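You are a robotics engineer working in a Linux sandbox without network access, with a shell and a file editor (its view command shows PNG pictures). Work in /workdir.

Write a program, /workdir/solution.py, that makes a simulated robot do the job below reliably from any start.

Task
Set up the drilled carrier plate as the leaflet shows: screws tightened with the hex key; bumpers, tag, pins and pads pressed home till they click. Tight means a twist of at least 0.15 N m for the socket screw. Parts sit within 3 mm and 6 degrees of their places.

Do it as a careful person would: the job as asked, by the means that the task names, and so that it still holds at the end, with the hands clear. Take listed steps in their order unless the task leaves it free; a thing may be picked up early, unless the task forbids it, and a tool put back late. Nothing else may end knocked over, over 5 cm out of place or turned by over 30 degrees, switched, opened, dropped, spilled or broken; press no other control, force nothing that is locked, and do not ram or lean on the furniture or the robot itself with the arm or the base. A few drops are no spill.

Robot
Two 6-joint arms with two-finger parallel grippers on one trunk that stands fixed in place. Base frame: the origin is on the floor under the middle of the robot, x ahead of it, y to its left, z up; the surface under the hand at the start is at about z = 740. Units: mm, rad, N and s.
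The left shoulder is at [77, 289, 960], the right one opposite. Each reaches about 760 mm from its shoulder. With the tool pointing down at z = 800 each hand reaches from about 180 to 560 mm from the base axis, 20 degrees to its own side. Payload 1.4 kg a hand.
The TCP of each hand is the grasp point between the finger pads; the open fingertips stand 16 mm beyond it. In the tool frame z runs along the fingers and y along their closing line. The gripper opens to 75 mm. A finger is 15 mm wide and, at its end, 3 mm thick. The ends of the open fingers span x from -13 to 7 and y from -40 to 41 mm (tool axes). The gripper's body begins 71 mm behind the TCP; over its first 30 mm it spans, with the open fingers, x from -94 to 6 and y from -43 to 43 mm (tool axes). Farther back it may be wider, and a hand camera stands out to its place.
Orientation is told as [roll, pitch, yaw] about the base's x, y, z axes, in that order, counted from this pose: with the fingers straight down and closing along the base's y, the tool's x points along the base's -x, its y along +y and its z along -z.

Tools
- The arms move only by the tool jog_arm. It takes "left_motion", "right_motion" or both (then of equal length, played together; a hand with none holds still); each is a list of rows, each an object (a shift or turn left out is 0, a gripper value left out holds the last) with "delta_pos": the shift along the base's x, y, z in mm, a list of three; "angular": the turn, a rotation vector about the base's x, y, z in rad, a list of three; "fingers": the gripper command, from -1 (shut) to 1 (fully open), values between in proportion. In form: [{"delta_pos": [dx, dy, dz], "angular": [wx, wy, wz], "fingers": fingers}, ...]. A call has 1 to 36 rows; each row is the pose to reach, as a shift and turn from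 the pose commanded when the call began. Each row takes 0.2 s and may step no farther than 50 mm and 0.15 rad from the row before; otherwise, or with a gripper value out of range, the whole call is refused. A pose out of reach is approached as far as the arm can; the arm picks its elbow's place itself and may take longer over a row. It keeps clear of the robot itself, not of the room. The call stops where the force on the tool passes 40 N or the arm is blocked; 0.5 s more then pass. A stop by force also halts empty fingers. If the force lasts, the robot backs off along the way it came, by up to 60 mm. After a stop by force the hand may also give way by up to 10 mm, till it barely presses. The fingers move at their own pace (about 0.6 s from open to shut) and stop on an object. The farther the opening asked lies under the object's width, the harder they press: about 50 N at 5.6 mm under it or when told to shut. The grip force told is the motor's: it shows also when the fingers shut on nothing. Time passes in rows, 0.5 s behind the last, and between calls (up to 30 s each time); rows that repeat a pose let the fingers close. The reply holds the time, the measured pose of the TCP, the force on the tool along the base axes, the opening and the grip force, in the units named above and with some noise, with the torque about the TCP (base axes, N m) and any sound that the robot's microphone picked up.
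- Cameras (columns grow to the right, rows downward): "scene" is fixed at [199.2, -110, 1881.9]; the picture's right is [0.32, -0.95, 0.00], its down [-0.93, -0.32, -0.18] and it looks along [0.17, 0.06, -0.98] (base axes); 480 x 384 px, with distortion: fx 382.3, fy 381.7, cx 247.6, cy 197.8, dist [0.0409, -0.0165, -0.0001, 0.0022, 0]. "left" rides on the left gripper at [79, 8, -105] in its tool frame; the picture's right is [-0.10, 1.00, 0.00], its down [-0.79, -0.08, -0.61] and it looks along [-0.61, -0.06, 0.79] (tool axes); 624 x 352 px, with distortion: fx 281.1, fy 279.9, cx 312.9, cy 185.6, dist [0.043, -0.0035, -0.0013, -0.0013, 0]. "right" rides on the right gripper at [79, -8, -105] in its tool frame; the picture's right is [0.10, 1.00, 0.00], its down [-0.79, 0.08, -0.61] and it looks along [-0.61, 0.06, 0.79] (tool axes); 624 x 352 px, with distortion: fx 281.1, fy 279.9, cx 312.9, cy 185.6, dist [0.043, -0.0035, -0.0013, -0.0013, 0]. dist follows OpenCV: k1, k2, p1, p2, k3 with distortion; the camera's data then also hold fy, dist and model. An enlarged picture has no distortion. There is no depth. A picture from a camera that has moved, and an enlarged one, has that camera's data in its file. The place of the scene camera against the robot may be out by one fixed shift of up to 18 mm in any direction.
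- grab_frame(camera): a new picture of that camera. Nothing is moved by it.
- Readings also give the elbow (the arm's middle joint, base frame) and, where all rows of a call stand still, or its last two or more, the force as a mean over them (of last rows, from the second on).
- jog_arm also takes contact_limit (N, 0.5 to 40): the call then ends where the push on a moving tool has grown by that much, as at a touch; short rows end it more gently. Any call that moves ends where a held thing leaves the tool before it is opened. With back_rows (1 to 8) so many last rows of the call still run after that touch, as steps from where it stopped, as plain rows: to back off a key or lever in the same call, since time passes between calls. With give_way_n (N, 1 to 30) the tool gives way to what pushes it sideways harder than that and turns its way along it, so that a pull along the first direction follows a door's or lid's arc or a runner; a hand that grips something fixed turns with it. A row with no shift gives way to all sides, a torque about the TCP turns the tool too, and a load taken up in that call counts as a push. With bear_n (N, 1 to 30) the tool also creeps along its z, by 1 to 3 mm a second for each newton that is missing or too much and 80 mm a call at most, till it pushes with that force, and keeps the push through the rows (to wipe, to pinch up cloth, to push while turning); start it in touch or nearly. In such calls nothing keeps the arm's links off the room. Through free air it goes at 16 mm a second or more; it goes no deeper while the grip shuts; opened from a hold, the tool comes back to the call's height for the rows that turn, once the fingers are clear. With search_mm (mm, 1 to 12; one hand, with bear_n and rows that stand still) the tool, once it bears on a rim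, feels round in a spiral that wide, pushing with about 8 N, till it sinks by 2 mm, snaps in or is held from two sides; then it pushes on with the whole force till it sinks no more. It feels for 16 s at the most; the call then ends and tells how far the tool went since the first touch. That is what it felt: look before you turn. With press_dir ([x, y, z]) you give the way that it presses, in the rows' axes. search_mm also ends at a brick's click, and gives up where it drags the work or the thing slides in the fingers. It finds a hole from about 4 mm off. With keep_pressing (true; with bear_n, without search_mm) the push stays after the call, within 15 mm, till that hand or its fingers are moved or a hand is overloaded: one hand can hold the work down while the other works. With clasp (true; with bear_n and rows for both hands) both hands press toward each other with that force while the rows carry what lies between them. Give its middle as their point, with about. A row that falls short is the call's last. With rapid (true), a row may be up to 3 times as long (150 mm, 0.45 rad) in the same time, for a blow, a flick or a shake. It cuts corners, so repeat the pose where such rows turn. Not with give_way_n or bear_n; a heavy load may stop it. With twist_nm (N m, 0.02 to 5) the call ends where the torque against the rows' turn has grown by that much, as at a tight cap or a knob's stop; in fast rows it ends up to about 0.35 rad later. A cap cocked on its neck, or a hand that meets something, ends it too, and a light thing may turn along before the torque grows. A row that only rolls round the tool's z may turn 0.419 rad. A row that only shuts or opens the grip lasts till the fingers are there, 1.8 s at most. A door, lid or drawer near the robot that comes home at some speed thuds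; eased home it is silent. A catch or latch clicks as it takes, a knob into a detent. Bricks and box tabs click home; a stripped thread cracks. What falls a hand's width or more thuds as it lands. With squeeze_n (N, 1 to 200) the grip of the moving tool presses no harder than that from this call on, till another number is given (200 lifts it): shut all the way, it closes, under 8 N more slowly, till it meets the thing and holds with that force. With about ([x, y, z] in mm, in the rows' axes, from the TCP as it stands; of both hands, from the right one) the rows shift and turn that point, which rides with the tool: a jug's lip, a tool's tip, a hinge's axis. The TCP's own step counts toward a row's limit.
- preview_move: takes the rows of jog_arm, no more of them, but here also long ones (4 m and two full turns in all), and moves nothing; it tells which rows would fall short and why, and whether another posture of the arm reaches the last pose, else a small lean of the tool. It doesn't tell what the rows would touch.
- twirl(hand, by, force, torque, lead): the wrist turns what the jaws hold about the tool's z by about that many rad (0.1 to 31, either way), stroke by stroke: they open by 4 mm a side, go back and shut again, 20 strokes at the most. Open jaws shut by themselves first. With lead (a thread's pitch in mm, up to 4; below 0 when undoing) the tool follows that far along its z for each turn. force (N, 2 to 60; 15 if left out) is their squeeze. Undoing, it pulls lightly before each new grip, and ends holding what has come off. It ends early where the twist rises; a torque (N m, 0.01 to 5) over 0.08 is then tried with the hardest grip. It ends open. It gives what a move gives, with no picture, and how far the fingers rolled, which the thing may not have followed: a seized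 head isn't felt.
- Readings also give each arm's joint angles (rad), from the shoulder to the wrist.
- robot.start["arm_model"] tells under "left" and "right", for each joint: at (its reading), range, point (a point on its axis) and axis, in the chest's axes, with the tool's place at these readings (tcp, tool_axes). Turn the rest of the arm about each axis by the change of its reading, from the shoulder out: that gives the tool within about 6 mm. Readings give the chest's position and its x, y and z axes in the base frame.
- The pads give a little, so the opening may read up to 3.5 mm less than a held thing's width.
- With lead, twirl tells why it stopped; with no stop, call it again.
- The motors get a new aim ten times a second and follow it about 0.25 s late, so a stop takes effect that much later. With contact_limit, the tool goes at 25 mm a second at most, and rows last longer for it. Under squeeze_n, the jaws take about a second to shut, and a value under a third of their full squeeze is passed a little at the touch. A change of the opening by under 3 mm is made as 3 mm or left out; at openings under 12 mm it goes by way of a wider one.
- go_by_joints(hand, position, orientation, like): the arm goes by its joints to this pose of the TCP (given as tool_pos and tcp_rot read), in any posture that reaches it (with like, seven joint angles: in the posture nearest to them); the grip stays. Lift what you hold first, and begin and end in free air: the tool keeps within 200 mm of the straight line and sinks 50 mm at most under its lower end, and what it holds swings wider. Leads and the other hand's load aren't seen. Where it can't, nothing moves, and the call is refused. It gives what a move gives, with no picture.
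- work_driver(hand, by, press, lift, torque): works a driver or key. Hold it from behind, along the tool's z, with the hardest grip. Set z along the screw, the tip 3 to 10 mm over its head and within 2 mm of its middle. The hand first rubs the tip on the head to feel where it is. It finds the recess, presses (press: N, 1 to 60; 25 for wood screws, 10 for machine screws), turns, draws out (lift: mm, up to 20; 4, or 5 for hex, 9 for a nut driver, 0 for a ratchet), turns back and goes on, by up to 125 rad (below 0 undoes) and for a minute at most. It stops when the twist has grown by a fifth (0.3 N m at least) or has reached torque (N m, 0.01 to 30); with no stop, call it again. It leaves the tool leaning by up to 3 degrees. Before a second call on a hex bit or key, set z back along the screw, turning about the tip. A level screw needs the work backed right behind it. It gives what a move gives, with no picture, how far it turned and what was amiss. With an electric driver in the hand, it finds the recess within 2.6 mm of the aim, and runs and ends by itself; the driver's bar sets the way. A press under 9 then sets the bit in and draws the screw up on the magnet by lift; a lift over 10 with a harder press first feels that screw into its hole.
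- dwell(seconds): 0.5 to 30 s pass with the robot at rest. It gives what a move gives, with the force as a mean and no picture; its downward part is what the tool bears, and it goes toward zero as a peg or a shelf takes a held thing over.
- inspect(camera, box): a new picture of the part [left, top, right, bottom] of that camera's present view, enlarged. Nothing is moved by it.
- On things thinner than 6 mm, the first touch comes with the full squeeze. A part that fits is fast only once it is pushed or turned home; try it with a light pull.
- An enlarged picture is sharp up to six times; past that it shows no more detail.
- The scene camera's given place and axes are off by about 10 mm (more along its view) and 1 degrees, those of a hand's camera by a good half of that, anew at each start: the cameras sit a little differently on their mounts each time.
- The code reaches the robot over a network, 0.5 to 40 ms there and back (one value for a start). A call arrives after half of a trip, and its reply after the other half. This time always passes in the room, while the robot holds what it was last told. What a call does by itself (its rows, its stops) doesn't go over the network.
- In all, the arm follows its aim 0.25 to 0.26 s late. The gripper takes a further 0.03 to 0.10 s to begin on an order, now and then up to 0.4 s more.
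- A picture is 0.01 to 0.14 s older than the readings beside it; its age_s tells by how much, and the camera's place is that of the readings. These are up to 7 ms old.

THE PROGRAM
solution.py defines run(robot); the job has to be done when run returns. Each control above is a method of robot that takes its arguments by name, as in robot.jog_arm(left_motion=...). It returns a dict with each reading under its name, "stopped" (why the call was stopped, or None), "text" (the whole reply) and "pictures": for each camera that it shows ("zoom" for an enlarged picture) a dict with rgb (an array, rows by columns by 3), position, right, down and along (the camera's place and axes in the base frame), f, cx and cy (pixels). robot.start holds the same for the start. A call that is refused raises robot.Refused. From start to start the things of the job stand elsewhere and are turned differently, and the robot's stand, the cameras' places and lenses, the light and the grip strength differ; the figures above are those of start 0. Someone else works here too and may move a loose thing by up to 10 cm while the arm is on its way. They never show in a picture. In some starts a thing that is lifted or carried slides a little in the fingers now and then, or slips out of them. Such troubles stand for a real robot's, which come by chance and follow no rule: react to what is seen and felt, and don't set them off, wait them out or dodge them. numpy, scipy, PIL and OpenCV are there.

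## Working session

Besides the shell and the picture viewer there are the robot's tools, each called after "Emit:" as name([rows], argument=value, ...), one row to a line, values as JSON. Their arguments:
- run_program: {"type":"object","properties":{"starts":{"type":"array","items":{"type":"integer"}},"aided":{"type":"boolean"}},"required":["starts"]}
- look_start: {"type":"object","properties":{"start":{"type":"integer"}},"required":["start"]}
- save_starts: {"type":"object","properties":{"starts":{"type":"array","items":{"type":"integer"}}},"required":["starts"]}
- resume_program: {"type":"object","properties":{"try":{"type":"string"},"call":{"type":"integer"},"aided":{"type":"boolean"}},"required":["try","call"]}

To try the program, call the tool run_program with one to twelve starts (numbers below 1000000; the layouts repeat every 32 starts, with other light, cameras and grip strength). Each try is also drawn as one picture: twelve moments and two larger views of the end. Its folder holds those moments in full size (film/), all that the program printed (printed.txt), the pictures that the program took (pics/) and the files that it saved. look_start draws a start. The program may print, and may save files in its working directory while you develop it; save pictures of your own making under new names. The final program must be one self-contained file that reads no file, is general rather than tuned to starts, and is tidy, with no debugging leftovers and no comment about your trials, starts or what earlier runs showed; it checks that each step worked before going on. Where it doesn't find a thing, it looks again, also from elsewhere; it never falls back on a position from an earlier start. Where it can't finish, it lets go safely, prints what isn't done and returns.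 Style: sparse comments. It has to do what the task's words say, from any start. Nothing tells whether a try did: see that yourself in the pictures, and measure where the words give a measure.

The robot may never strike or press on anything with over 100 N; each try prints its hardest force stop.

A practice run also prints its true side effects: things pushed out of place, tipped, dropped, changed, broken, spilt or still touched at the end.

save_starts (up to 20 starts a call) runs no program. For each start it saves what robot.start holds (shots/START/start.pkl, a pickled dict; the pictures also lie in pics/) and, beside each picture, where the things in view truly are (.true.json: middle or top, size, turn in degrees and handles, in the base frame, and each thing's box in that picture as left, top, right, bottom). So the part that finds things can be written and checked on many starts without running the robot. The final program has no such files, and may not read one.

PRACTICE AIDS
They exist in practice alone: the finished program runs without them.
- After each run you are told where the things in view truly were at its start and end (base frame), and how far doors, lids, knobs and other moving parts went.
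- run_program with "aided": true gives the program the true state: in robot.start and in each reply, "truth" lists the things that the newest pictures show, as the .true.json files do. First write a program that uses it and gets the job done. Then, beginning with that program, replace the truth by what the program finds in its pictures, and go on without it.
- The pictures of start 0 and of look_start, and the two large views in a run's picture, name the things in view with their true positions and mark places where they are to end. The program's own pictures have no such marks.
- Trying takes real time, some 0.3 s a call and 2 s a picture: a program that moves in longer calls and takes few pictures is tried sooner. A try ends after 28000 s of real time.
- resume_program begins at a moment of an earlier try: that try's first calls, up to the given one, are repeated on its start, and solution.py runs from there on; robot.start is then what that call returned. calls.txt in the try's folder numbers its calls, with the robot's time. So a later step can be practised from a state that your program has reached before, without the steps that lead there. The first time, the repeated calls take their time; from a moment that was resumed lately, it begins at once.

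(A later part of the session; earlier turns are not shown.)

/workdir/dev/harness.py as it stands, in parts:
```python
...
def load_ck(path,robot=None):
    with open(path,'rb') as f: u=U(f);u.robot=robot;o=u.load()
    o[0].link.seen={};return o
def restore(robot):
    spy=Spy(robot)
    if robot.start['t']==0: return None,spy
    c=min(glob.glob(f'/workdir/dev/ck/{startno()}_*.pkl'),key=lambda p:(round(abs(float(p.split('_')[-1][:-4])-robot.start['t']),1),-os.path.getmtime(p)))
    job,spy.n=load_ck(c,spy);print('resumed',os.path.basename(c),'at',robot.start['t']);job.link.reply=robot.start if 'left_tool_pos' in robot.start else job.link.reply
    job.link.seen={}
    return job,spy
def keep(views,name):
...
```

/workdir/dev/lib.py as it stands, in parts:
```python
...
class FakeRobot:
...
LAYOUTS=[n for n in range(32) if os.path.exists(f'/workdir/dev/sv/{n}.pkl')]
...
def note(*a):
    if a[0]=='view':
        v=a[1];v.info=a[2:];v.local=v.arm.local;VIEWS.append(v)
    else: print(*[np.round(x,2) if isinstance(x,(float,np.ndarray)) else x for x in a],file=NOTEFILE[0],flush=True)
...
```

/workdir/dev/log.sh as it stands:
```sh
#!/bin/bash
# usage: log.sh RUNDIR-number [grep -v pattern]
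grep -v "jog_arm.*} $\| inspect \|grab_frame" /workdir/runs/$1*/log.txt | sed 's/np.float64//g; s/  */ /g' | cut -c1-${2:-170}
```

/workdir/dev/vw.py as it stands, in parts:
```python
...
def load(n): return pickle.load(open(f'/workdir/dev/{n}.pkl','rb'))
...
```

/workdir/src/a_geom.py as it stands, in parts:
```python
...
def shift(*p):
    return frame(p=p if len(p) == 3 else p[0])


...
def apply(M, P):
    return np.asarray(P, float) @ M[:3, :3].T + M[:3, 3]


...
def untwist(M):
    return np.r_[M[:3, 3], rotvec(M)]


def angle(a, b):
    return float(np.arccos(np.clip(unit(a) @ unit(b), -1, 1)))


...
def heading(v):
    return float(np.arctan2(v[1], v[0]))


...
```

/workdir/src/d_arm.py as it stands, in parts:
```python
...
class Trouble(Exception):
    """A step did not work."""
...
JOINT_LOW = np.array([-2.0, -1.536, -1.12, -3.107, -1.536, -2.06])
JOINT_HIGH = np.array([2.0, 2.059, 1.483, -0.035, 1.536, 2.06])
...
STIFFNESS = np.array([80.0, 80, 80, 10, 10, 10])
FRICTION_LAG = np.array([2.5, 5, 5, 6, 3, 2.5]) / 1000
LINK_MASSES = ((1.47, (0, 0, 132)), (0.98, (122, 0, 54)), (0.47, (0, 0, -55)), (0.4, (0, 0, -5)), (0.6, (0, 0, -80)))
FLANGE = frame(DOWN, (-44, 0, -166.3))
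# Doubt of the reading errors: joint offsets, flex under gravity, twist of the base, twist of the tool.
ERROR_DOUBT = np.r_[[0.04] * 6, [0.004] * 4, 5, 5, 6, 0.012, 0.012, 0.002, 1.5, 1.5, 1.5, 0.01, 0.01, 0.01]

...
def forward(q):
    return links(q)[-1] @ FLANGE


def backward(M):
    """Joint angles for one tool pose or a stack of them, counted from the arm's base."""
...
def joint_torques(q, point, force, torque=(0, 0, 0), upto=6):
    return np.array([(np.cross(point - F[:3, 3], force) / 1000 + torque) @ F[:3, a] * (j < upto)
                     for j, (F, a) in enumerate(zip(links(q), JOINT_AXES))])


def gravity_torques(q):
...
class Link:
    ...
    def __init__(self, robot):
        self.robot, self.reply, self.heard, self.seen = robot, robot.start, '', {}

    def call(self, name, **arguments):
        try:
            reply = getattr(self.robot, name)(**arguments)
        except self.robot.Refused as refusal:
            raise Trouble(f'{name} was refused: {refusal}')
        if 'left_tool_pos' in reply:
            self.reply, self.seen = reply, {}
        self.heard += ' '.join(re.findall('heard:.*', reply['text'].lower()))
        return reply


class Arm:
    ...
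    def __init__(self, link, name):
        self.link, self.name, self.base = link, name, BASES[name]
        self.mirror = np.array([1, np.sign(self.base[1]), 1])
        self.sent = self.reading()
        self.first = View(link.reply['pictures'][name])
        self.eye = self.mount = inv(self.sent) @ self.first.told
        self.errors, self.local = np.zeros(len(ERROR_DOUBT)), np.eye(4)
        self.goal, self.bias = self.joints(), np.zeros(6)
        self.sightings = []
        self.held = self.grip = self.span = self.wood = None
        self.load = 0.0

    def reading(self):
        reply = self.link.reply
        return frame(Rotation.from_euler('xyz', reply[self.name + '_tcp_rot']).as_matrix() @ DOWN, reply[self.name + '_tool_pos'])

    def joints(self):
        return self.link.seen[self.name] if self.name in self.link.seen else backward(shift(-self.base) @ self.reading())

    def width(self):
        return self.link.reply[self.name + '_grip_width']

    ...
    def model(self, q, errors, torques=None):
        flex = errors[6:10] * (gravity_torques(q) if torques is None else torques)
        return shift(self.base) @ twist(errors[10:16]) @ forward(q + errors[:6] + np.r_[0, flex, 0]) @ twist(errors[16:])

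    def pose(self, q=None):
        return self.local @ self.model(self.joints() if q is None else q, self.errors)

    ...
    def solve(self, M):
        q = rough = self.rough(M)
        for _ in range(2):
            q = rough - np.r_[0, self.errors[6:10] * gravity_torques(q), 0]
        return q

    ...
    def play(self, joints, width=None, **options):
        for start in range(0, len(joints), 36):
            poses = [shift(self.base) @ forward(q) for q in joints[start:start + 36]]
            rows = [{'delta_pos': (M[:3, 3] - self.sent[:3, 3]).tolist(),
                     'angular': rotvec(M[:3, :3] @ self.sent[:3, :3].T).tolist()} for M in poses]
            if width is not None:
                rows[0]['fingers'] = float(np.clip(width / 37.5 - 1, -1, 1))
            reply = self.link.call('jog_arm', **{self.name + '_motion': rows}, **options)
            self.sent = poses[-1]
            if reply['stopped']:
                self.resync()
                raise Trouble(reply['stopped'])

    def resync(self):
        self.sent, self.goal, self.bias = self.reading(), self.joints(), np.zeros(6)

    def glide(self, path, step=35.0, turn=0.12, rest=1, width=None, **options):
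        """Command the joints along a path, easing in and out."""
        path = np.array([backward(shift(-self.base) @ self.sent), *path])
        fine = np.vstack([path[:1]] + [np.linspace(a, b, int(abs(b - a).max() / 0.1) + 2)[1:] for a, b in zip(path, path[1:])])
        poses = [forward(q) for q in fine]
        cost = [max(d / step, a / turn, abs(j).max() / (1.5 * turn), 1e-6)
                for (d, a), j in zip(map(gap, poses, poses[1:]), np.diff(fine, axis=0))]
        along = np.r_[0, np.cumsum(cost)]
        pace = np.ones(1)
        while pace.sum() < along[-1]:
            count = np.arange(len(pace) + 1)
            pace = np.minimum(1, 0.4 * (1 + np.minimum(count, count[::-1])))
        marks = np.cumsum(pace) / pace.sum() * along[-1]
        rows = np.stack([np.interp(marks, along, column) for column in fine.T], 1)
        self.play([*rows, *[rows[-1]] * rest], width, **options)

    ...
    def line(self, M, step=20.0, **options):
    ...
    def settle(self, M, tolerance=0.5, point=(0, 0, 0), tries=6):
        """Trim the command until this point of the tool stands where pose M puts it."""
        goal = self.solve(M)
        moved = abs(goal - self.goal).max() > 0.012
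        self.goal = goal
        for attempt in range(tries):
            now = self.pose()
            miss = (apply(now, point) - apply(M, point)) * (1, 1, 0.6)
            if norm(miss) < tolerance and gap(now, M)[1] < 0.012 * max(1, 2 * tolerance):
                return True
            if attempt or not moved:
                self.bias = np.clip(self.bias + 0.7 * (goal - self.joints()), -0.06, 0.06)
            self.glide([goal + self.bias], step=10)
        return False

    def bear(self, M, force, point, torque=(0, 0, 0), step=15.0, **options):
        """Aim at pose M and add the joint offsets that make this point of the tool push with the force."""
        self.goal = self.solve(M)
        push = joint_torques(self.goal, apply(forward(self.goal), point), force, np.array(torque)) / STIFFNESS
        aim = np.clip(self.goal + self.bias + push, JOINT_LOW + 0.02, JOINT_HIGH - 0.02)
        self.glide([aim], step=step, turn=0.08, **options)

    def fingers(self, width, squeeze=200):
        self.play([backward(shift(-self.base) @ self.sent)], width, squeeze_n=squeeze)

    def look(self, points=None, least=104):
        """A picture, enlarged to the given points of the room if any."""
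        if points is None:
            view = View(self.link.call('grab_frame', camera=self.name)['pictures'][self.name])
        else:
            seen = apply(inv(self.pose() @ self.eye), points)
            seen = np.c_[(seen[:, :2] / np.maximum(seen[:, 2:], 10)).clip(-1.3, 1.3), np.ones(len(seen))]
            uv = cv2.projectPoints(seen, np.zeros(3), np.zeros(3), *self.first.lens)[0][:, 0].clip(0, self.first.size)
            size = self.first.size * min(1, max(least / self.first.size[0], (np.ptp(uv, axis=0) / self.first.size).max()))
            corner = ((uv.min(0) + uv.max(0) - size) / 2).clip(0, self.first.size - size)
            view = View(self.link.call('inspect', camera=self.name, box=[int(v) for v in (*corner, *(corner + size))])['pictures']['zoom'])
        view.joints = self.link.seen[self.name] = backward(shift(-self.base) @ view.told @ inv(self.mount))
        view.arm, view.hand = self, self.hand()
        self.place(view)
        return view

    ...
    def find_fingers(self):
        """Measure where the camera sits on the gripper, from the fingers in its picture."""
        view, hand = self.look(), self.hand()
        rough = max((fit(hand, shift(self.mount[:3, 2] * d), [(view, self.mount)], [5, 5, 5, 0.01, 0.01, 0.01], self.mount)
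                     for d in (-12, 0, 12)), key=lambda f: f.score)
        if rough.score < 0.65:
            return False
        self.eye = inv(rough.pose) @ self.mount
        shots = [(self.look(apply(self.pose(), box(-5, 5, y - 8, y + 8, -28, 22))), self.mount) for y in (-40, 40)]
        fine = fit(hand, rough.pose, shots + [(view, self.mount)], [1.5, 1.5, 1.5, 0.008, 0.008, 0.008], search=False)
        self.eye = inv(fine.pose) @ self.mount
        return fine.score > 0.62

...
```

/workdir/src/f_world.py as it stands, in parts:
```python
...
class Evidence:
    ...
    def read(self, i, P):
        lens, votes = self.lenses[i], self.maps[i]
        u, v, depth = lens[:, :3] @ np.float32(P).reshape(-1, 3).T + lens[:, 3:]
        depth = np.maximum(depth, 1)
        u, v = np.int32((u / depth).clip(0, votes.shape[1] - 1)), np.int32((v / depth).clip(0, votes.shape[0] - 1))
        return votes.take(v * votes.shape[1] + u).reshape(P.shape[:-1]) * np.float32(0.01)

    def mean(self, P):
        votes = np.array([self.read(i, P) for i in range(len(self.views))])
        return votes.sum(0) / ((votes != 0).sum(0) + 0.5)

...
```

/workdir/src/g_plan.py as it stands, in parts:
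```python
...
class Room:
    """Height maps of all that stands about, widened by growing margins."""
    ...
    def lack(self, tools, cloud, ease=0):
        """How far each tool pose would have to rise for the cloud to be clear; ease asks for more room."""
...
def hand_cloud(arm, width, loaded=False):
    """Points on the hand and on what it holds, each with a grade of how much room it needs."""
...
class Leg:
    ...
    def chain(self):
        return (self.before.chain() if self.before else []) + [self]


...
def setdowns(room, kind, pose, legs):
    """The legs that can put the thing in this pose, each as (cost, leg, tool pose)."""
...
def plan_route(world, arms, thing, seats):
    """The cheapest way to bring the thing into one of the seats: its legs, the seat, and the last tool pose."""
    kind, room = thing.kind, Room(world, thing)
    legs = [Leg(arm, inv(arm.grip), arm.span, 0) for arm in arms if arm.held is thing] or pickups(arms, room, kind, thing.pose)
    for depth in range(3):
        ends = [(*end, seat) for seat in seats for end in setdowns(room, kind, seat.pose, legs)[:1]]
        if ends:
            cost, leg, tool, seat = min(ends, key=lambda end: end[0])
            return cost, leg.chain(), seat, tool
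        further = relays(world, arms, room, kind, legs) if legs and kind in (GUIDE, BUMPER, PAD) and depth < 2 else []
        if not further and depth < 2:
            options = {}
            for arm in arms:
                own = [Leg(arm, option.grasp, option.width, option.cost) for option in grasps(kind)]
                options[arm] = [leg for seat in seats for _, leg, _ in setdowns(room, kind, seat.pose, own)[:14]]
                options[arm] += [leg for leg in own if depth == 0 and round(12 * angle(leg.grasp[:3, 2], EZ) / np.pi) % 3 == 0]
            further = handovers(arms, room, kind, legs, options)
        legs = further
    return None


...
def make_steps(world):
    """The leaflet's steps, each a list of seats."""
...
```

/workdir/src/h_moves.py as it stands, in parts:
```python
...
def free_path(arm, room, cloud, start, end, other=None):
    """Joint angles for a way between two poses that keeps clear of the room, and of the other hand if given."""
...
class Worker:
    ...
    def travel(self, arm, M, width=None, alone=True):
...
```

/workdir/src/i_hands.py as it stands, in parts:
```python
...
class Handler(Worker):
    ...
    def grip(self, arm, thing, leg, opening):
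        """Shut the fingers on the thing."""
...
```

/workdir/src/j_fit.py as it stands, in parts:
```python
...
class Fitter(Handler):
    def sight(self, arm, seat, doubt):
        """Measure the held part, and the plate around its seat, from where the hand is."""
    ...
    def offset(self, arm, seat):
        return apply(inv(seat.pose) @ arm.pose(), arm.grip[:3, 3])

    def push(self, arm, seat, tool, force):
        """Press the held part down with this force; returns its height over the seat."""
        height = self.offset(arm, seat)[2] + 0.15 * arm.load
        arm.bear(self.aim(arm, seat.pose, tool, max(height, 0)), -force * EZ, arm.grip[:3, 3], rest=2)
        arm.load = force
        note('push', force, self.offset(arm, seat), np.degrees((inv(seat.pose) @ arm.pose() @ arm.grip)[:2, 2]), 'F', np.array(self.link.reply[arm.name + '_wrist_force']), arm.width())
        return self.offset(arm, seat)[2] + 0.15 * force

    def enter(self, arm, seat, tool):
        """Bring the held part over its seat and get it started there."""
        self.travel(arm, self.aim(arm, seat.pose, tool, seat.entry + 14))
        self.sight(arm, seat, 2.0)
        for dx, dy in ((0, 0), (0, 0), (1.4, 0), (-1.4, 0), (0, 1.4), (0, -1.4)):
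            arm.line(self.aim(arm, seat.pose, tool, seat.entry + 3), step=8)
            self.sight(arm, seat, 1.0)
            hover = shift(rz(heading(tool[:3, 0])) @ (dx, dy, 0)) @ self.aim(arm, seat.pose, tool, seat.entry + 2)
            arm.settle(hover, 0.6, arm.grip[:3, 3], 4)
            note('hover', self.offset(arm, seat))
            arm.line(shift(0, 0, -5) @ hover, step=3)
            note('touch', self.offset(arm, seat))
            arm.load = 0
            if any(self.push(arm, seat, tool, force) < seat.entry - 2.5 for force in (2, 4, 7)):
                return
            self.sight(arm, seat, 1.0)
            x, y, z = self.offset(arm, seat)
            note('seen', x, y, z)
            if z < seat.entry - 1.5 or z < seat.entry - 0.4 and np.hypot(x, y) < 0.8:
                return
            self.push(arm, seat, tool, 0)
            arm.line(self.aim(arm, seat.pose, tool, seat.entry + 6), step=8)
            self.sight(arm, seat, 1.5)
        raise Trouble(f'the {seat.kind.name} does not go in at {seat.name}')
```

```bash
cd /workdir; python3 - <<'EOF'
s=open('src/d_arm.py').read()
s=s.replace("""FRICTION_LAG = np.array([2.5, 5, 5, 6, 3, 2.5]) / 1000
""","""PLAY = np.array([2.2, 0, 0, 0, 1.5, 1.3]) / 1000
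FRICTION_LAG = np.array([2.5, 5, 5, 6, 3, 2.5]) / 1000 + PLAY
FLEX = np.array([1, 1.05, 1.3, 6, 5, 5]) / 1000
""")
s=s.replace("[0.004] * 4, 5, 5, 6, 0.012, 0.012, 0.002, 1.5, 1.5, 1.5,","0.0005, 0.0015, 0.002, 0.003, 5, 5, 6, 0.012, 0.012, 0.002, 1.5, 1.5, 2.5,")
s=s.replace("""        self.robot, self.reply, self.heard, self.seen = robot, robot.start, '', {}
""","""        self.robot, self.reply, self.heard = robot, robot.start, ''
""")
s=s.replace("""            self.reply, self.seen = reply, {}
""","""            self.reply = reply
""")
s=s.replace("""        self.goal, self.bias = self.joints(), np.zeros(6)
        self.sightings = []""","""        self.goal = self.motors = self.links = self.command = backward(shift(-self.base) @ self.sent)
        self.bias, self.sightings = np.zeros(6), []""")
s=s.replace("""    def joints(self):
        return self.link.seen[self.name] if self.name in self.link.seen else backward(shift(-self.base) @ self.reading())
""","""    def track(self, reading):
        self.motors = backward(shift(-self.base) @ reading)
        self.links = np.clip(self.links, self.motors - PLAY, self.motors + PLAY)

    def joints(self):
        \"\"\"Where the links stand, allowing for the play and the give of the gears.\"\"\"
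        return self.links - FLEX * STIFFNESS * (self.command - self.motors)
""")
s=s.replace("flex = errors[6:10] * (gravity","flex = (FLEX[1:5] + errors[6:10]) * (gravity")
s=s.replace("q = rough - np.r_[0, self.errors[6:10] * gravity_torques(q), 0]","q = rough - np.r_[0, (FLEX[1:5] + self.errors[6:10]) * gravity_torques(q), 0]")
s=s.replace("""            self.sent = poses[-1]
            if reply['stopped']:
                self.resync()
                raise Trouble(reply['stopped'])

    def resync(self):
        self.sent, self.goal, self.bias = self.reading(), self.joints(), np.zeros(6)
""","""            self.sent, self.command = poses[-1], joints[start + len(poses) - 1]
            for q in joints[start:start + 36]:
                self.links = np.where(abs(q - self.command) > 0.02, q, self.links)
            self.track(self.reading())
            if reply['stopped']:
                self.sent, self.goal, self.command, self.bias = self.reading(), self.motors, self.motors, np.zeros(6)
                raise Trouble(reply['stopped'])
""")
s=s.replace("path = np.array([backward(shift(-self.base) @ self.sent), *path])","path = np.array([self.command, *path])")
s=s.replace("self.play([backward(shift(-self.base) @ self.sent)], width, squeeze_n=squeeze)","self.play([self.command], width, squeeze_n=squeeze)")
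s=s.replace("""        view.joints = self.link.seen[self.name] = backward(shift(-self.base) @ view.told @ inv(self.mount))
        view.arm, view.hand = self, self.hand()
""","""        self.track(view.told @ inv(self.mount))
        view.joints, view.arm, view.hand = self.joints(), self, self.hand()
""")
s=s.replace("""        view, hand = self.look(), self.hand()
        rough""","""        self.link.call('dwell', seconds=0.5)
        view, hand = self.look(), self.hand()
        self.mount = inv(self.reading()) @ view.told
        rough""")
s=s.replace("""        push = joint_torques(self.goal, apply(forward(self.goal), point), force, np.array(torque)) / STIFFNESS
        aim = np.clip(self.goal + self.bias + push, JOINT_LOW + 0.02, JOINT_HIGH - 0.02)
        self.glide([aim], step=step, turn=0.08, **options)
""","""        push = joint_torques(self.goal, apply(forward(self.goal), point), force, np.array(torque)) * (1 / STIFFNESS + FLEX)
        aim = np.clip(self.goal + self.bias + push, JOINT_LOW + 0.02, JOINT_HIGH - 0.02)
        if max(abs(push).max(), abs(self.command - self.motors).max()) < 0.13:
            return self.glide([aim], step=step, turn=0.08, rest=2)
        for q in np.linspace(self.command, aim, int(abs(aim - self.command).max() / 0.04) + 2)[1:]:
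            self.play([q])
""")
s=s.replace("def bear(self, M, force, point, torque=(0, 0, 0), step=15.0, **options):","def bear(self, M, force, point, torque=(0, 0, 0), step=15.0):")
open('src/d_arm.py','w').write(s)

s=open('src/g_plan.py').read()
s=s.replace("""        ends = [(*end, seat) for seat in seats for end in setdowns(room, kind, seat.pose, legs)[:1]]
        if ends:
            cost, leg, tool, seat = min(ends, key=lambda end: end[0])
            return cost, leg.chain(), seat, tool
""","""        for seat in seats:
            ends += [(cost + 3.5 * angle(tool[:3, 2], -EZ) ** 3, leg.chain(), seat, tool) for cost, leg, tool in setdowns(room, kind, seat.pose, legs)]
        best = min(ends, key=lambda end: end[0], default=None)
        if depth == 2 or best and (depth or best[0] < 3.8):
            return best
""")
s=s.replace("""    for depth in range(3):
        for seat""","""    ends = []
    for depth in range(3):
        for seat""")
s=s.replace("""        legs = further
    return None
""","""        legs = further
""")
open('src/g_plan.py','w').write(s)

s=open('src/j_fit.py').read()
a=s.index("    def push(")
s=s[:a]+'''    def push(self, arm, seat, tool, force):
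        """Press the held part down with this force; returns its height over the seat."""
        arm.bear(self.aim(arm, seat.pose, tool, max(self.offset(arm, seat)[2], 0)), -force * EZ, arm.grip[:3, 3])
        note('push', force, self.offset(arm, seat), np.degrees((inv(seat.pose) @ arm.pose() @ arm.grip)[:2, 2]), 'F', np.array(self.link.reply[arm.name + '_wrist_force']), arm.width())
        return self.offset(arm, seat)[2]

    def line_up(self, arm, seat, tool, nudge):
        """Steer the held part by the camera until it hovers right over its seat; returns that tool pose."""
        arm.line(nudge @ self.aim(arm, seat.pose, tool, seat.entry + 2.5), step=8)
        for limit in (0.45, 0.55, 0.7, 0.9, np.inf):
            self.sight(arm, seat, 1.0)
            hover = nudge @ self.aim(arm, seat.pose, tool, seat.entry + 2.5)
            miss = (arm.pose() @ arm.grip - hover @ arm.grip)[:3, 3]
            note('hover', self.offset(arm, seat))
            if norm(miss[:2]) < limit:
                return hover
            arm.settle(hover, 0.35, arm.grip[:3, 3], 2)

    def enter(self, arm, seat, tool):
        """Bring the held part over its seat and get it started there."""
        self.travel(arm, self.aim(arm, seat.pose, tool, seat.entry + 14))
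        self.sight(arm, seat, 2.0)
        for dx, dy in ((0, 0), (0, 0), (1.2, 0), (-1.2, 0), (0, 1.2), (0, -1.2)):
            hover = self.line_up(arm, seat, tool, shift(rz(heading(tool[:3, 0])) @ (dx, dy, 0)))
            arm.line(shift(0, 0, -5.5) @ hover, step=3)
            note('touch', self.offset(arm, seat))
            if any(self.push(arm, seat, tool, force) < seat.entry - 3 for force in (2, 4, 7)):
                return
            self.sight(arm, seat, 1.0)
            x, y, z = self.offset(arm, seat)
            note('seen', x, y, z)
            if z < seat.entry - 1.5 or z < seat.entry - 0.4 and np.hypot(x, y) < 0.6:
                return
            self.push(arm, seat, tool, 0)
            arm.line(self.aim(arm, seat.pose, tool, seat.entry + 6), step=8)
        raise Trouble(f'the {seat.kind.name} does not go in at {seat.name}')
'''
open('src/j_fit.py','w').write(s)
s=open('src/d_arm.py').read()
s=s.replace("""        self.load = 0.0
""","")
s=s.replace("""        goal = self.solve(M)
        moved = abs(goal - self.goal).max() > 0.012
        self.goal = goal
        for attempt in range(tries):""","""        goal = self.solve(M)
        self.bias = self.bias + (self.goal - goal) * (abs(goal - self.goal).max() < 0.03)
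        self.goal = goal
        for _ in range(tries):""")
s=s.replace("""            if attempt or not moved:
                self.bias = np.clip(self.bias + 0.7 * (goal - self.joints()), -0.06, 0.06)
""","""            self.bias = np.clip(self.bias + 0.85 * (goal - self.joints()), -0.06, 0.06)
""")
open('src/d_arm.py','w').write(s)
s=open('dev/harness.py').read()
s=s.replace("    job.link.seen={}\n","").replace("o[0].link.seen={};","")
open('dev/harness.py','w').write(s)
EOF
cp dev/drive_ins.py dev/drive.py; cd dev; export OMP_NUM_THREADS=1 OPENBLAS_NUM_THREADS=1; python3 -c "
from lib import *
print({n:tuple(int(v) for v in (pickle.load(open(f'sv/{n}.pkl','rb'))['plate'][:2,3]/50).round()*50) for n in LAYOUTS if 'plate' in pickle.load(open(f'sv/{n}.pkl','rb'))})"; sed -n '/def settle/,/def fingers/p' ../src/d_arm.py
```

```text
{0: (450, 50), 2: (500, 50), 4: (450, 0), 5: (550, 100), 6: (400, 100), 7: (500, 150), 8: (550, 100), 9: (400, 50), 10: (400, 100), 11: (550, 50), 12: (450, 0), 13: (500, 50), 14: (500, 50), 15: (500, 100), 16: (500, 100), 17: (500, 50), 18: (400, 150), 19: (450, 100), 20: (450, 100), 21: (500, 50), 22: (500, 50), 23: (500, 0), 24: (500, 100), 25: (450, 50), 26: (500, 50), 27: (400, 150), 29: (400, 50), 30: (450, 50), 31: (450, 50)}
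    def settle(self, M, tolerance=0.5, point=(0, 0, 0), tries=6):
        """Trim the command until this point of the tool stands where pose M puts it."""
        goal = self.solve(M)
        self.bias = self.bias + (self.goal - goal) * (abs(goal - self.goal).max() < 0.03)
        self.goal = goal
        for _ in range(tries):
            now = self.pose()
            miss = (apply(now, point) - apply(M, point)) * (1, 1, 0.6)
            if norm(miss) < tolerance and gap(now, M)[1] < 0.012 * max(1, 2 * tolerance):
                return True
            self.bias = np.clip(self.bias + 0.85 * (goal - self.joints()), -0.06, 0.06)
            self.glide([goal + self.bias], step=10)
        return False

    def bear(self, M, force, point, torque=(0, 0, 0), step=15.0):
        """Aim at pose M and add the joint offsets that make this point of the tool push with the force."""
        self.goal = self.solve(M)
        push = joint_torques(self.goal, apply(forward(self.goal), point), force, np.array(torque)) * (1 / STIFFNESS + FLEX)
        aim = np.clip(self.goal + self.bias + push, JOINT_LOW + 0.02, JOINT_HIGH - 0.02)
        if max(abs(push).max(), abs(self.command - self.motors).max()) < 0.13:
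            return self.glide([aim], step=step, turn=0.08, rest=2)
        for q in np.linspace(self.command, aim, int(abs(aim - self.command).max() / 0.04) + 2)[1:]:
            self.play([q])

    def fingers(self, width, squeeze=200):
```

```bash
cd /workdir; sed -i 's/        self.bias = self.bias + (self.goal - goal) \* (abs(goal - self.goal).max() < 0.03)\n//' src/d_arm.py; python3 - <<'EOF'
s=open('src/d_arm.py').read()
s=s.replace("""        self.bias = self.bias + (self.goal - goal) * (abs(goal - self.goal).max() < 0.03)
        self.goal = goal
""","""        self.goal, self.bias = goal, self.bias + self.goal - goal
""")
open('src/d_arm.py','w').write(s)
EOF
rm dev/ck/*
```

```text
(no output)
```

Emit:
run_program(starts=[0,8])

```text
start 0: the program ran to its end; ended at 271 s after 143 calls; force stops 1, the hardest at 40 N; side effects: setup guide0 is still touched; picture: runs/018_start0/film.png
truly, at the start (base frame, mm): tall rest post middle [414.0, 237.0, 776.0], turned -124.0 degrees; tall rest post middle [291.0, 165.0, 776.0], turned 169.0 degrees; short rest post middle [289.0, 355.0, 766.0], turned 116.0 degrees; short rest post middle [275.0, 302.0, 766.0], turned -35.0 degrees; end guide middle [464.0, -449.0, 749.0], turned -19.0 degrees; end guide middle [655.0, -388.0, 749.0], turned 153.0 degrees; rest pad middle [597.0, -49.0, 747.0], turned 4.0 degrees; rest pad middle [496.0, -141.0, 747.0], turned 92.0 degrees; rest pad middle [340.0, -182.0, 755.0], turned 68.0 degrees; rest pad middle [280.0, -227.0, 747.0], turned -113.0 degrees; thin locating pin middle [407.0, 338.0, 792.0], turned -89.0 degrees; thick locating pin middle [350.0, 500.0, 752.0], turned 113.0 degrees; round data tag middle [442.0, 457.0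, 751.0], turned 156.0 degrees; corner bumper middle [413.0, -359.0, 757.0], turned 11.0 degrees; corner bumper middle [498.0, -195.0, 749.0], turned 140.0 degrees; corner bumper middle [572.0, -209.0, 749.0], turned -111.0 degrees
truly, at the end (base frame, mm): tall rest post middle [414.0, 237.0, 776.0], turned -124.0 degrees; tall rest post middle [291.0, 165.0, 776.0], turned 169.0 degrees; short rest post middle [289.0, 355.0, 766.0], turned 116.0 degrees; short rest post middle [275.0, 302.0, 766.0], turned -35.0 degrees; end guide middle [353.0, -109.0, 791.0], turned -3.0 degrees; end guide middle [448.0, -73.0, 777.0], turned -90.0 degrees; rest pad middle [597.0, -49.0, 747.0], turned 4.0 degrees; rest pad middle [496.0, -141.0, 747.0], turned 92.0 degrees; rest pad middle [340.0, -182.0, 755.0], turned 68.0 degrees; rest pad middle [280.0, -227.0, 747.0], turned -113.0 degrees; thin locating pin middle [407.0, 338.0, 792.0], turned -89.0 degrees; thick locating pin middle [350.0, 500.0, 752.0], turned 113.0 degrees; round data tag middle [442.0, 457.0, 751.0], turned 156.0 degrees; corner bumper middle [413.0, -359.0, 757.0], turned 11.0 degrees; corner bumper middle [498.0, -195.0, 749.0], turned 140.0 degrees; corner bumper middle [572.0, -209.0, 749.0], turned -111.0 degrees
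[] [('thick pin', np.float64(0.55)), ('thin pin', np.float64(0.53))]
CK survey call 95 t 215.9 cpu 83
CK right end guide call 133 t 252.4 cpu 87
trouble left end guide stopped in row 16 (right hand): the force on the tool passed its limit at 40 N (the readings are from after the stop); the commanded pose is now the measured one

start 8: the program ran to its end; ended at 216 s after 115 calls; force stops 0; side effects: setup guide0 is still touched; picture: runs/018_start8/film.png
truly, at the start (base frame, mm): tall rest post middle [413.0, 245.0, 776.0], turned 91.0 degrees; tall rest post middle [712.0, 87.0, 776.0], turned -88.0 degrees; short rest post middle [395.0, 119.0, 766.0], turned 1.0 degrees; short rest post middle [352.0, 261.0, 766.0], turned -108.0 degrees; end guide middle [497.0, -401.0, 749.0], turned -102.0 degrees; end guide middle [733.0, -219.0, 749.0], turned -11.0 degrees; rest pad middle [662.0, -183.0, 747.0], turned 75.0 degrees; rest pad middle [621.0, -103.0, 747.0], turned -19.0 degrees; rest pad middle [433.0, 45.0, 747.0], turned 54.0 degrees; rest pad middle [426.0, -48.0, 747.0], turned 7.0 degrees; thin locating pin middle [493.0, 357.0, 792.0], turned -89.0 degrees; thick locating pin middle [407.0, 545.0, 752.0], turned 21.0 degrees; round data tag middle [360.0, 341.0, 751.0], turned -179.0 degrees; corner bumper middle [684.0, -54.0, 749.0], turned -38.0 degrees; corner bumper middle [352.0, 38.0, 749.0], turned 133.0 degrees; corner bumper middle [359.0, -105.0, 749.0], turned 133.0 degrees
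truly, at the end (base frame, mm): tall rest post middle [413.0, 245.0, 776.0], turned 91.0 degrees; tall rest post middle [712.0, 87.0, 776.0], turned -88.0 degrees; short rest post middle [395.0, 119.0, 766.0], turned 1.0 degrees; short rest post middle [352.0, 261.0, 766.0], turned -108.0 degrees; end guide middle [550.0, -24.0, 777.0], turned -90.0 degrees; end guide middle [733.0, -219.0, 749.0], turned -11.0 degrees; rest pad middle [662.0, -183.0, 747.0], turned 75.0 degrees; rest pad middle [621.0, -103.0, 747.0], turned -19.0 degrees; rest pad middle [433.0, 45.0, 747.0], turned 54.0 degrees; rest pad middle [426.0, -48.0, 747.0], turned 7.0 degrees; thin locating pin middle [493.0, 357.0, 792.0], turned -89.0 degrees; thick locating pin middle [407.0, 545.0, 752.0], turned 21.0 degrees; round data tag middle [360.0, 341.0, 751.0], turned -179.0 degrees; corner bumper middle [684.0, -54.0, 749.0], turned -38.0 degrees; corner bumper middle [352.0, 38.0, 749.0], turned 133.0 degrees; corner bumper middle [359.0, -105.0, 749.0], turned 133.0 degrees
[] []
CK survey call 89 t 185.2 cpu 67
trouble right end guide stopped in row 1 (right hand): the arm was blocked; the commanded pose is now the measured one
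```

```bash
cd /workdir/dev; ./log.sh 018_start0 150 | grep -v dwell; ./log.sh 018_start8 150 | grep -v "dwell\|^held\|^plate"
```

```text
===== right end guide [('right', False, 50, 30)] lean 30.0 1.42 t 215.9
examine end guide 0.71 0.87 286 [-3.08 0.4 2.89]
examine end guide 0.67 0.77 285 [-0.27 -0.17 0.27]
miss [-0.02 -0.71 -0.21 0.16 0.07 0.03]
closed 49.4 50 50.8 [-1.7 0.6 -0.24 -0.08 -0.17 0.03]
held end guide 0.67 235 [-0.04 -0.81 1. 0.47 0.24 -0.46]
held end guide 0.64 234 [ 0.07 -0. -0.07 0.05 0.02 -0.02]
plate 0.58 701 [ 0.01 0.42 1. -0. -0.21 0.09]
held end guide 0.64 234 [-0.13 -0.01 0.12 0.01 0.05 0.01]
plate 0.58 594 [-0.16 -0.56 0.1 -0.02 -0. 0.05]
hover [-0.5 -2.37 13.71]
held end guide 0.63 235 [-0.03 0.01 0.03 0. -0.05 0.02]
plate 0.59 583 [ 0.7 -0.69 -0. -0.02 0.01 -0.18]
hover [-1.27 -1.37 11.06]
held end guide 0.63 232 [ 0.04 0.01 -0.01 0.01 0.02 -0.01]
plate 0.59 586 [-0.14 -0.52 0.46 0.05 0. 0.05]
hover [ 0.52 -2.31 12.87]
held end guide 0.65 233 [ 0.07 -0.01 -0.08 -0.01 -0.01 -0.01]
plate 0.58 606 [-0.22 0.39 -0.52 -0.04 0.01 -0.06]
hover [ 0.27 -0.08 14.81]
touch [0.04 0.97 9. ]
push 2 [-0.24 1.74 7.75] [ 0.12 -0.25] F [-0.7 0.3 0.6] 49.4
push 5 [1.02 2.42 0.11] [-0.3 -0.39] F [1.8 0.2 2.7] 49.4
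push 2 [ 0.63 2.09 -0.17] [-0.15 -0.29] F [0. 0.5 2.8] 49.4
held end guide 0.62 233 [-0.17 0.01 0.13 -0.01 0.12 -0.01]
plate 0.6 490 [ 0.95 -0.37 0.39 -0.01 -0.1 -0. ]
seated [ 0.28 -0.27 -0.06]
push 0 [-0.38 0.6 -0.63] [-0.11 -0.08] F [ 0.4 -0.3 0.1] 49.4
===== left end guide [('right', False, 50, 0), ('left', False, 50, 15)] lean 15.0 2.47 t 252.4
examine end guide 0.69 0.9 289 [-1.37 0.07 3.31]
examine end guide 0.7 0.9 289 [0.18 0.04 0.24]
miss [-0.36 0.37 -0.46 -0.25 -0.05 -0.22]
closed 49.4 50 50.1 [0.96 0.07 1.41 0.07 0.24 0.23]
held end guide 0.7 254 [-0.5 0.37 -1.21 0.35 -1.05 -0.5 ]
143 jog_arm 271.2 {'right_motion': 20} stops so far: 1, the hardest at 40 N | stopped in row 16 (right hand): the force on the tool passed its limit a
===== right end guide [('right', False, 42, 30)] lean 30.0 2.52 t 185.2
examine end guide 0.64 0.77 290 [-0.54 -0.14 2.01]
examine end guide 0.64 0.78 290 [ 0.26 0.2 -0.28]
miss [-0.57 0.41 -0.79 -0.07 -0.02 0.11]
closed 40.9 42 56.9 [-0.26 -0.13 0.31 0.06 -0.24 -0. ]
hover [-0.18 -1.5 10.1 ]
hover [-0.44 -0.3 10.93]
touch [-0.22 -0.53 8.33]
push 2 [-0.17 -0.5 5.86] [-0.01 -0.01] F [ 1.3 -0.5 0.9] 40.9
push 5 [-0.17 -0.29 1.17] [ 0.05 -0.13] F [0.1 0.2 3.3] 40.9
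push 8 [-0.5 0.83 2.21] [-0.03 -0.19] F [1.4 0.7 9.4] 40.9
push 12 [-0.61 0.83 2.77] [ 0.09 -0.32] F [ 0. -0.1 12.3] 40.9
push 16 [-0.56 0.71 3.56] [ 0.03 -0.17] F [-0.7 -0.5 16.2] 40.9
push 20 [-1.06 0.95 3.98] [ 0.18 -0.23] F [-2. -1.1 18.3] 40.9
115 jog_arm 215.5 {'right_motion': 1} stops so far: 1 | stopped in row 1 (right hand): the arm was blocked; the commanded pose is now the measured one
```

View /workdir/runs/018_start0/film.png

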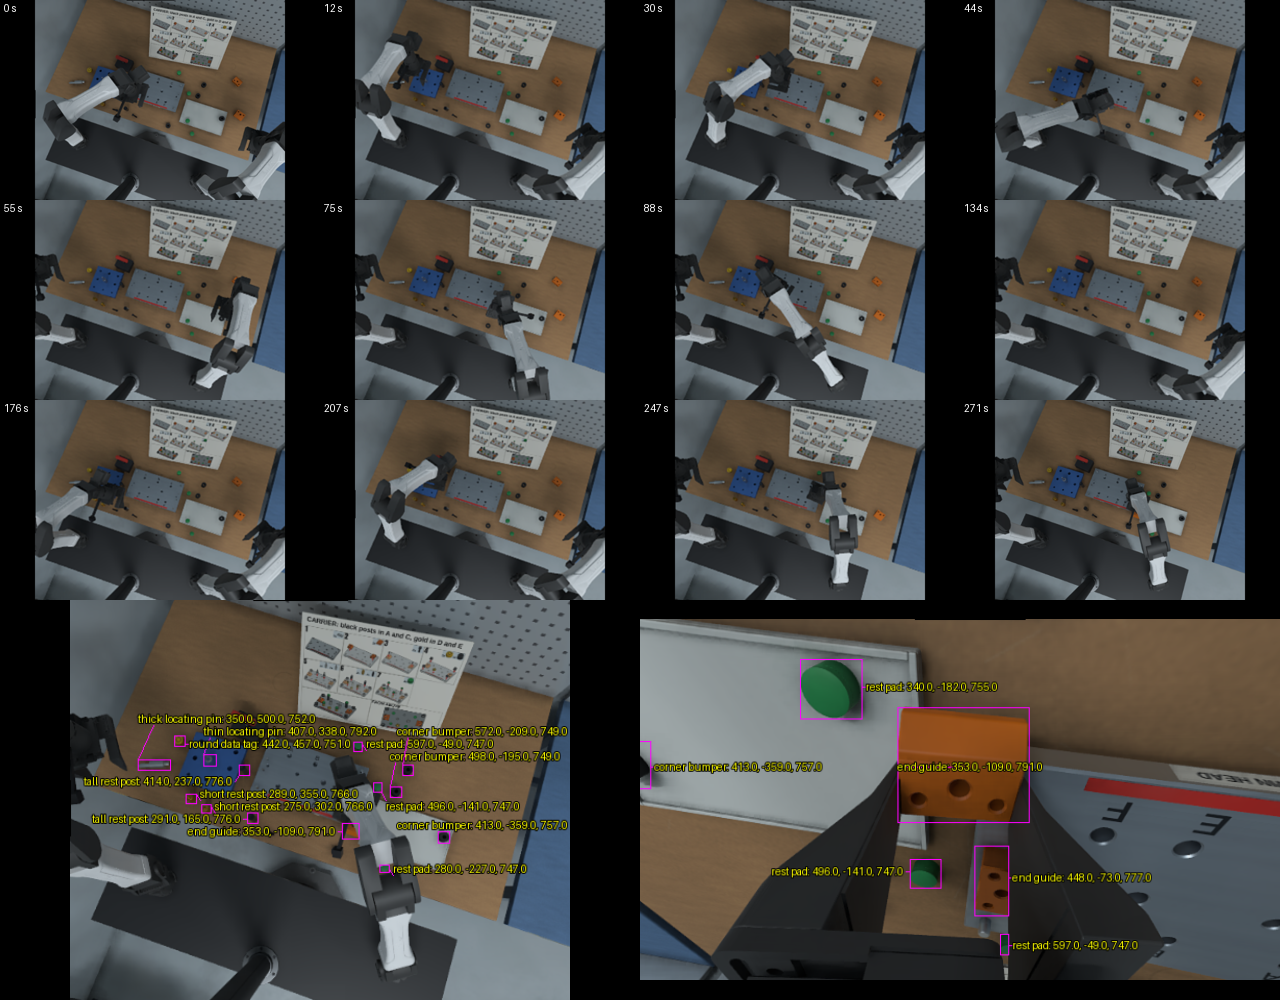

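```bash
cd /workdir/dev; export OMP_NUM_THREADS=1 OPENBLAS_NUM_THREADS=1; python3 - <<'EOF'
from harness import *
job,_=load_ck('ck/0_252.4.pkl');W=job.world;seat=make_steps(W)[0][0]
t=[t for t in W.all(GUIDE) if not t.home][0];c,legs,_,tool=plan_route(W,job.arms,t,[seat]);arm=legs[0].arm
leg=legs[1];pose=leg.leave@inv(leg.before.grasp);print('spot',pose[:3,3],np.degrees(heading(pose[:3,0])),'plate',W.plate[:3,3],'leave',leg.leave)
arm.held,arm.grip=t,inv(legs[0].take)@t.pose;cloud=hand_cloud(arm,49.4,True);room=Room(W,t)
path=free_path(arm,room,cloud,shift(0,0,20)@legs[0].take,job.aim(arm,pose,leg.leave,20))
for q in path: M=arm.pose(q);print(q,M[:3,3],[room.lack(M[None],cloud,e)[0].round() for e in range(4)])
D=pickle.load(open('flex.pkl','rb'))
for tag in dict.fromkeys(d['tag'] for d in D):
    E=np.array([untwist(inv(forward(d['reply']))@forward(d['q']))*(1,1,1,1e3,1e3,1e3) for d in D if d['tag']==tag and d['k']==0]);print(tag,E.mean(0),E.std(0))
    E=np.array([untwist(inv(forward(D[i-1]['q']))@forward(d['q']))*(1,1,1,1e3,1e3,1e3) for i,d in enumerate(D) if d['tag']==tag and d['k']==1]);print('   again',E.mean(0),E.std(0))
r=FakeRobot(0).start;print({k:v for k,v in r['pictures']['right'].items() if k!='rgb'})
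EOF
grep -B3 -A3 "^143\|^ *143" ../runs/018_start0/calls.txt | cut -c1-600 | tail -5
```

```text
spot [270.   0. 740.] -3.5325213316483196e-15 plate [458.34  39.7  768.  ] leave [[ -1.  -0.  -0. 278.]
 [  0.   1.   0.   0.]
 [ -0.  -0.  -1. 760.]
 [  0.   0.   0.   1.]]
[-0.36  0.97 -0.4  -0.57  0.02  0.09] [ 460.62 -460.2   790.03] [np.float32(-29.0), np.float32(-29.0), np.float32(-29.0), np.float32(-12.0)]
[-0.36  0.92 -0.35 -0.57  0.02  0.09] [ 453.19 -457.23  800.03] [np.float32(-39.0), np.float32(-39.0), np.float32(-39.0), np.float32(-22.0)]
[-0.36  0.87 -0.3  -0.57  0.02  0.09] [ 445.77 -454.25  810.03] [np.float32(-49.0), np.float32(-49.0), np.float32(-49.0), np.float32(-32.0)]
[-0.36  0.82 -0.26 -0.57  0.02  0.09] [ 438.34 -451.28  820.03] [np.float32(-59.0), np.float32(-59.0), np.float32(-59.0), np.float32(-42.0)]
[-0.36  0.78 -0.22 -0.56  0.02  0.09] [ 430.91 -448.31  830.03] [np.float32(-69.0), np.float32(-69.0), np.float32(-69.0), np.float32(-52.0)]
[ 0.86  0.47  0.28 -0.76  0.02 -0.78] [254.49 -32.36 830.  ] [np.float32(-69.0), np.float32(-69.0), np.float32(-66.0), np.float32(-43.0)]
[ 0.87  0.52  0.26 -0.78  0.02 -0.78] [259.19 -25.89 820.  ] [np.float32(-59.0), np.float32(-59.0), np.float32(-58.0), np.float32(-33.0)]
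[ 0.87  0.56  0.23 -0.8   0.02 -0.79] [263.89 -19.42 810.  ] [np.float32(-49.0), np.float32(-49.0), np.float32(-49.0), np.float32(-31.0)]
[ 0.87  0.61  0.2  -0.82  0.02 -0.79] [268.59 -12.94 800.  ] [np.float32(-39.0), np.float32(-39.0), np.float32(-39.0), np.float32(-22.0)]
[ 0.87  0.65  0.17 -0.83  0.02 -0.79] [273.3   -6.47 790.  ] [np.float32(-29.0), np.float32(-29.0), np.float32(-29.0), np.float32(-12.0)]
[ 0.87  0.7   0.13 -0.84  0.02 -0.79] [278.  -0. 780.] [np.float32(-19.0), np.float32(-19.0), np.float32(-19.0), np.float32(-2.0)]
('free', 0.1) [-0.42  0.59 -0.02 -0.36 -0.36  0.2 ] [0.18 0.15 0.19 0.69 0.91 0.71]
   again [-0.07  0.08 -0.1   0.04 -0.36 -0.07] [0.18 0.2  0.18 0.05 0.84 0.22]
('press', 0.1) [-0.47  0.47 -0.03 -0.18 -0.52  0.33] [0.12 0.15 0.14 0.54 0.53 0.73]
   again [ 0.    0.01 -0.02 -0.06  0.03 -0.02] [0.02 0.01 0.05 0.07 0.18 0.07]
('free', 0.5) [-0.46  0.5  -0.36 -0.44 -0.5   0.29] [0.1  0.14 0.13 0.65 0.85 0.57]
   again [-0.16  0.27 -0.08  0.27 -0.35 -0.38] [0.23 0.4  0.11 0.33 0.46 0.56]
('press', 0.5) [-0.59  0.42 -0.34 -0.29 -0.63  0.47] [0.1  0.14 0.08 0.79 0.58 0.56]
   again [ 0.   -0.    0.    0.    0.02 -0.  ] [0.   0.   0.   0.02 0.05 0.03]
('press', 0.8) [-0.75  0.32 -0.62 -0.18 -0.57  0.71] [0.17 0.13 0.24 0.46 0.58 0.28]
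   again [ 0.01  0.    0.01 -0.01  0.09  0.01] [0.   0.   0.   0.02 0.04 0.02]
{'position': array([ 184.6, -468.3, 1071. ]), 'right': array([-0.1 ,  1.  , -0.01]), 'down': array([0.79, 0.08, 0.61]), 'along': array([ 0.61,  0.05, -0.79]), 'f': 281.1, 'cx': 312.9, 'cy': 185.6, 'fy': 279.9, 'dist': array([ 0.04, -0.  , -0.  , -0.  ,  0.  ]), 'model': 'radial', 'age_s': 0.051}
140 265.5 s jog_arm
141 267.2 s jog_arm
142 267.2 s inspect
143 271.2 s jog_arm
```

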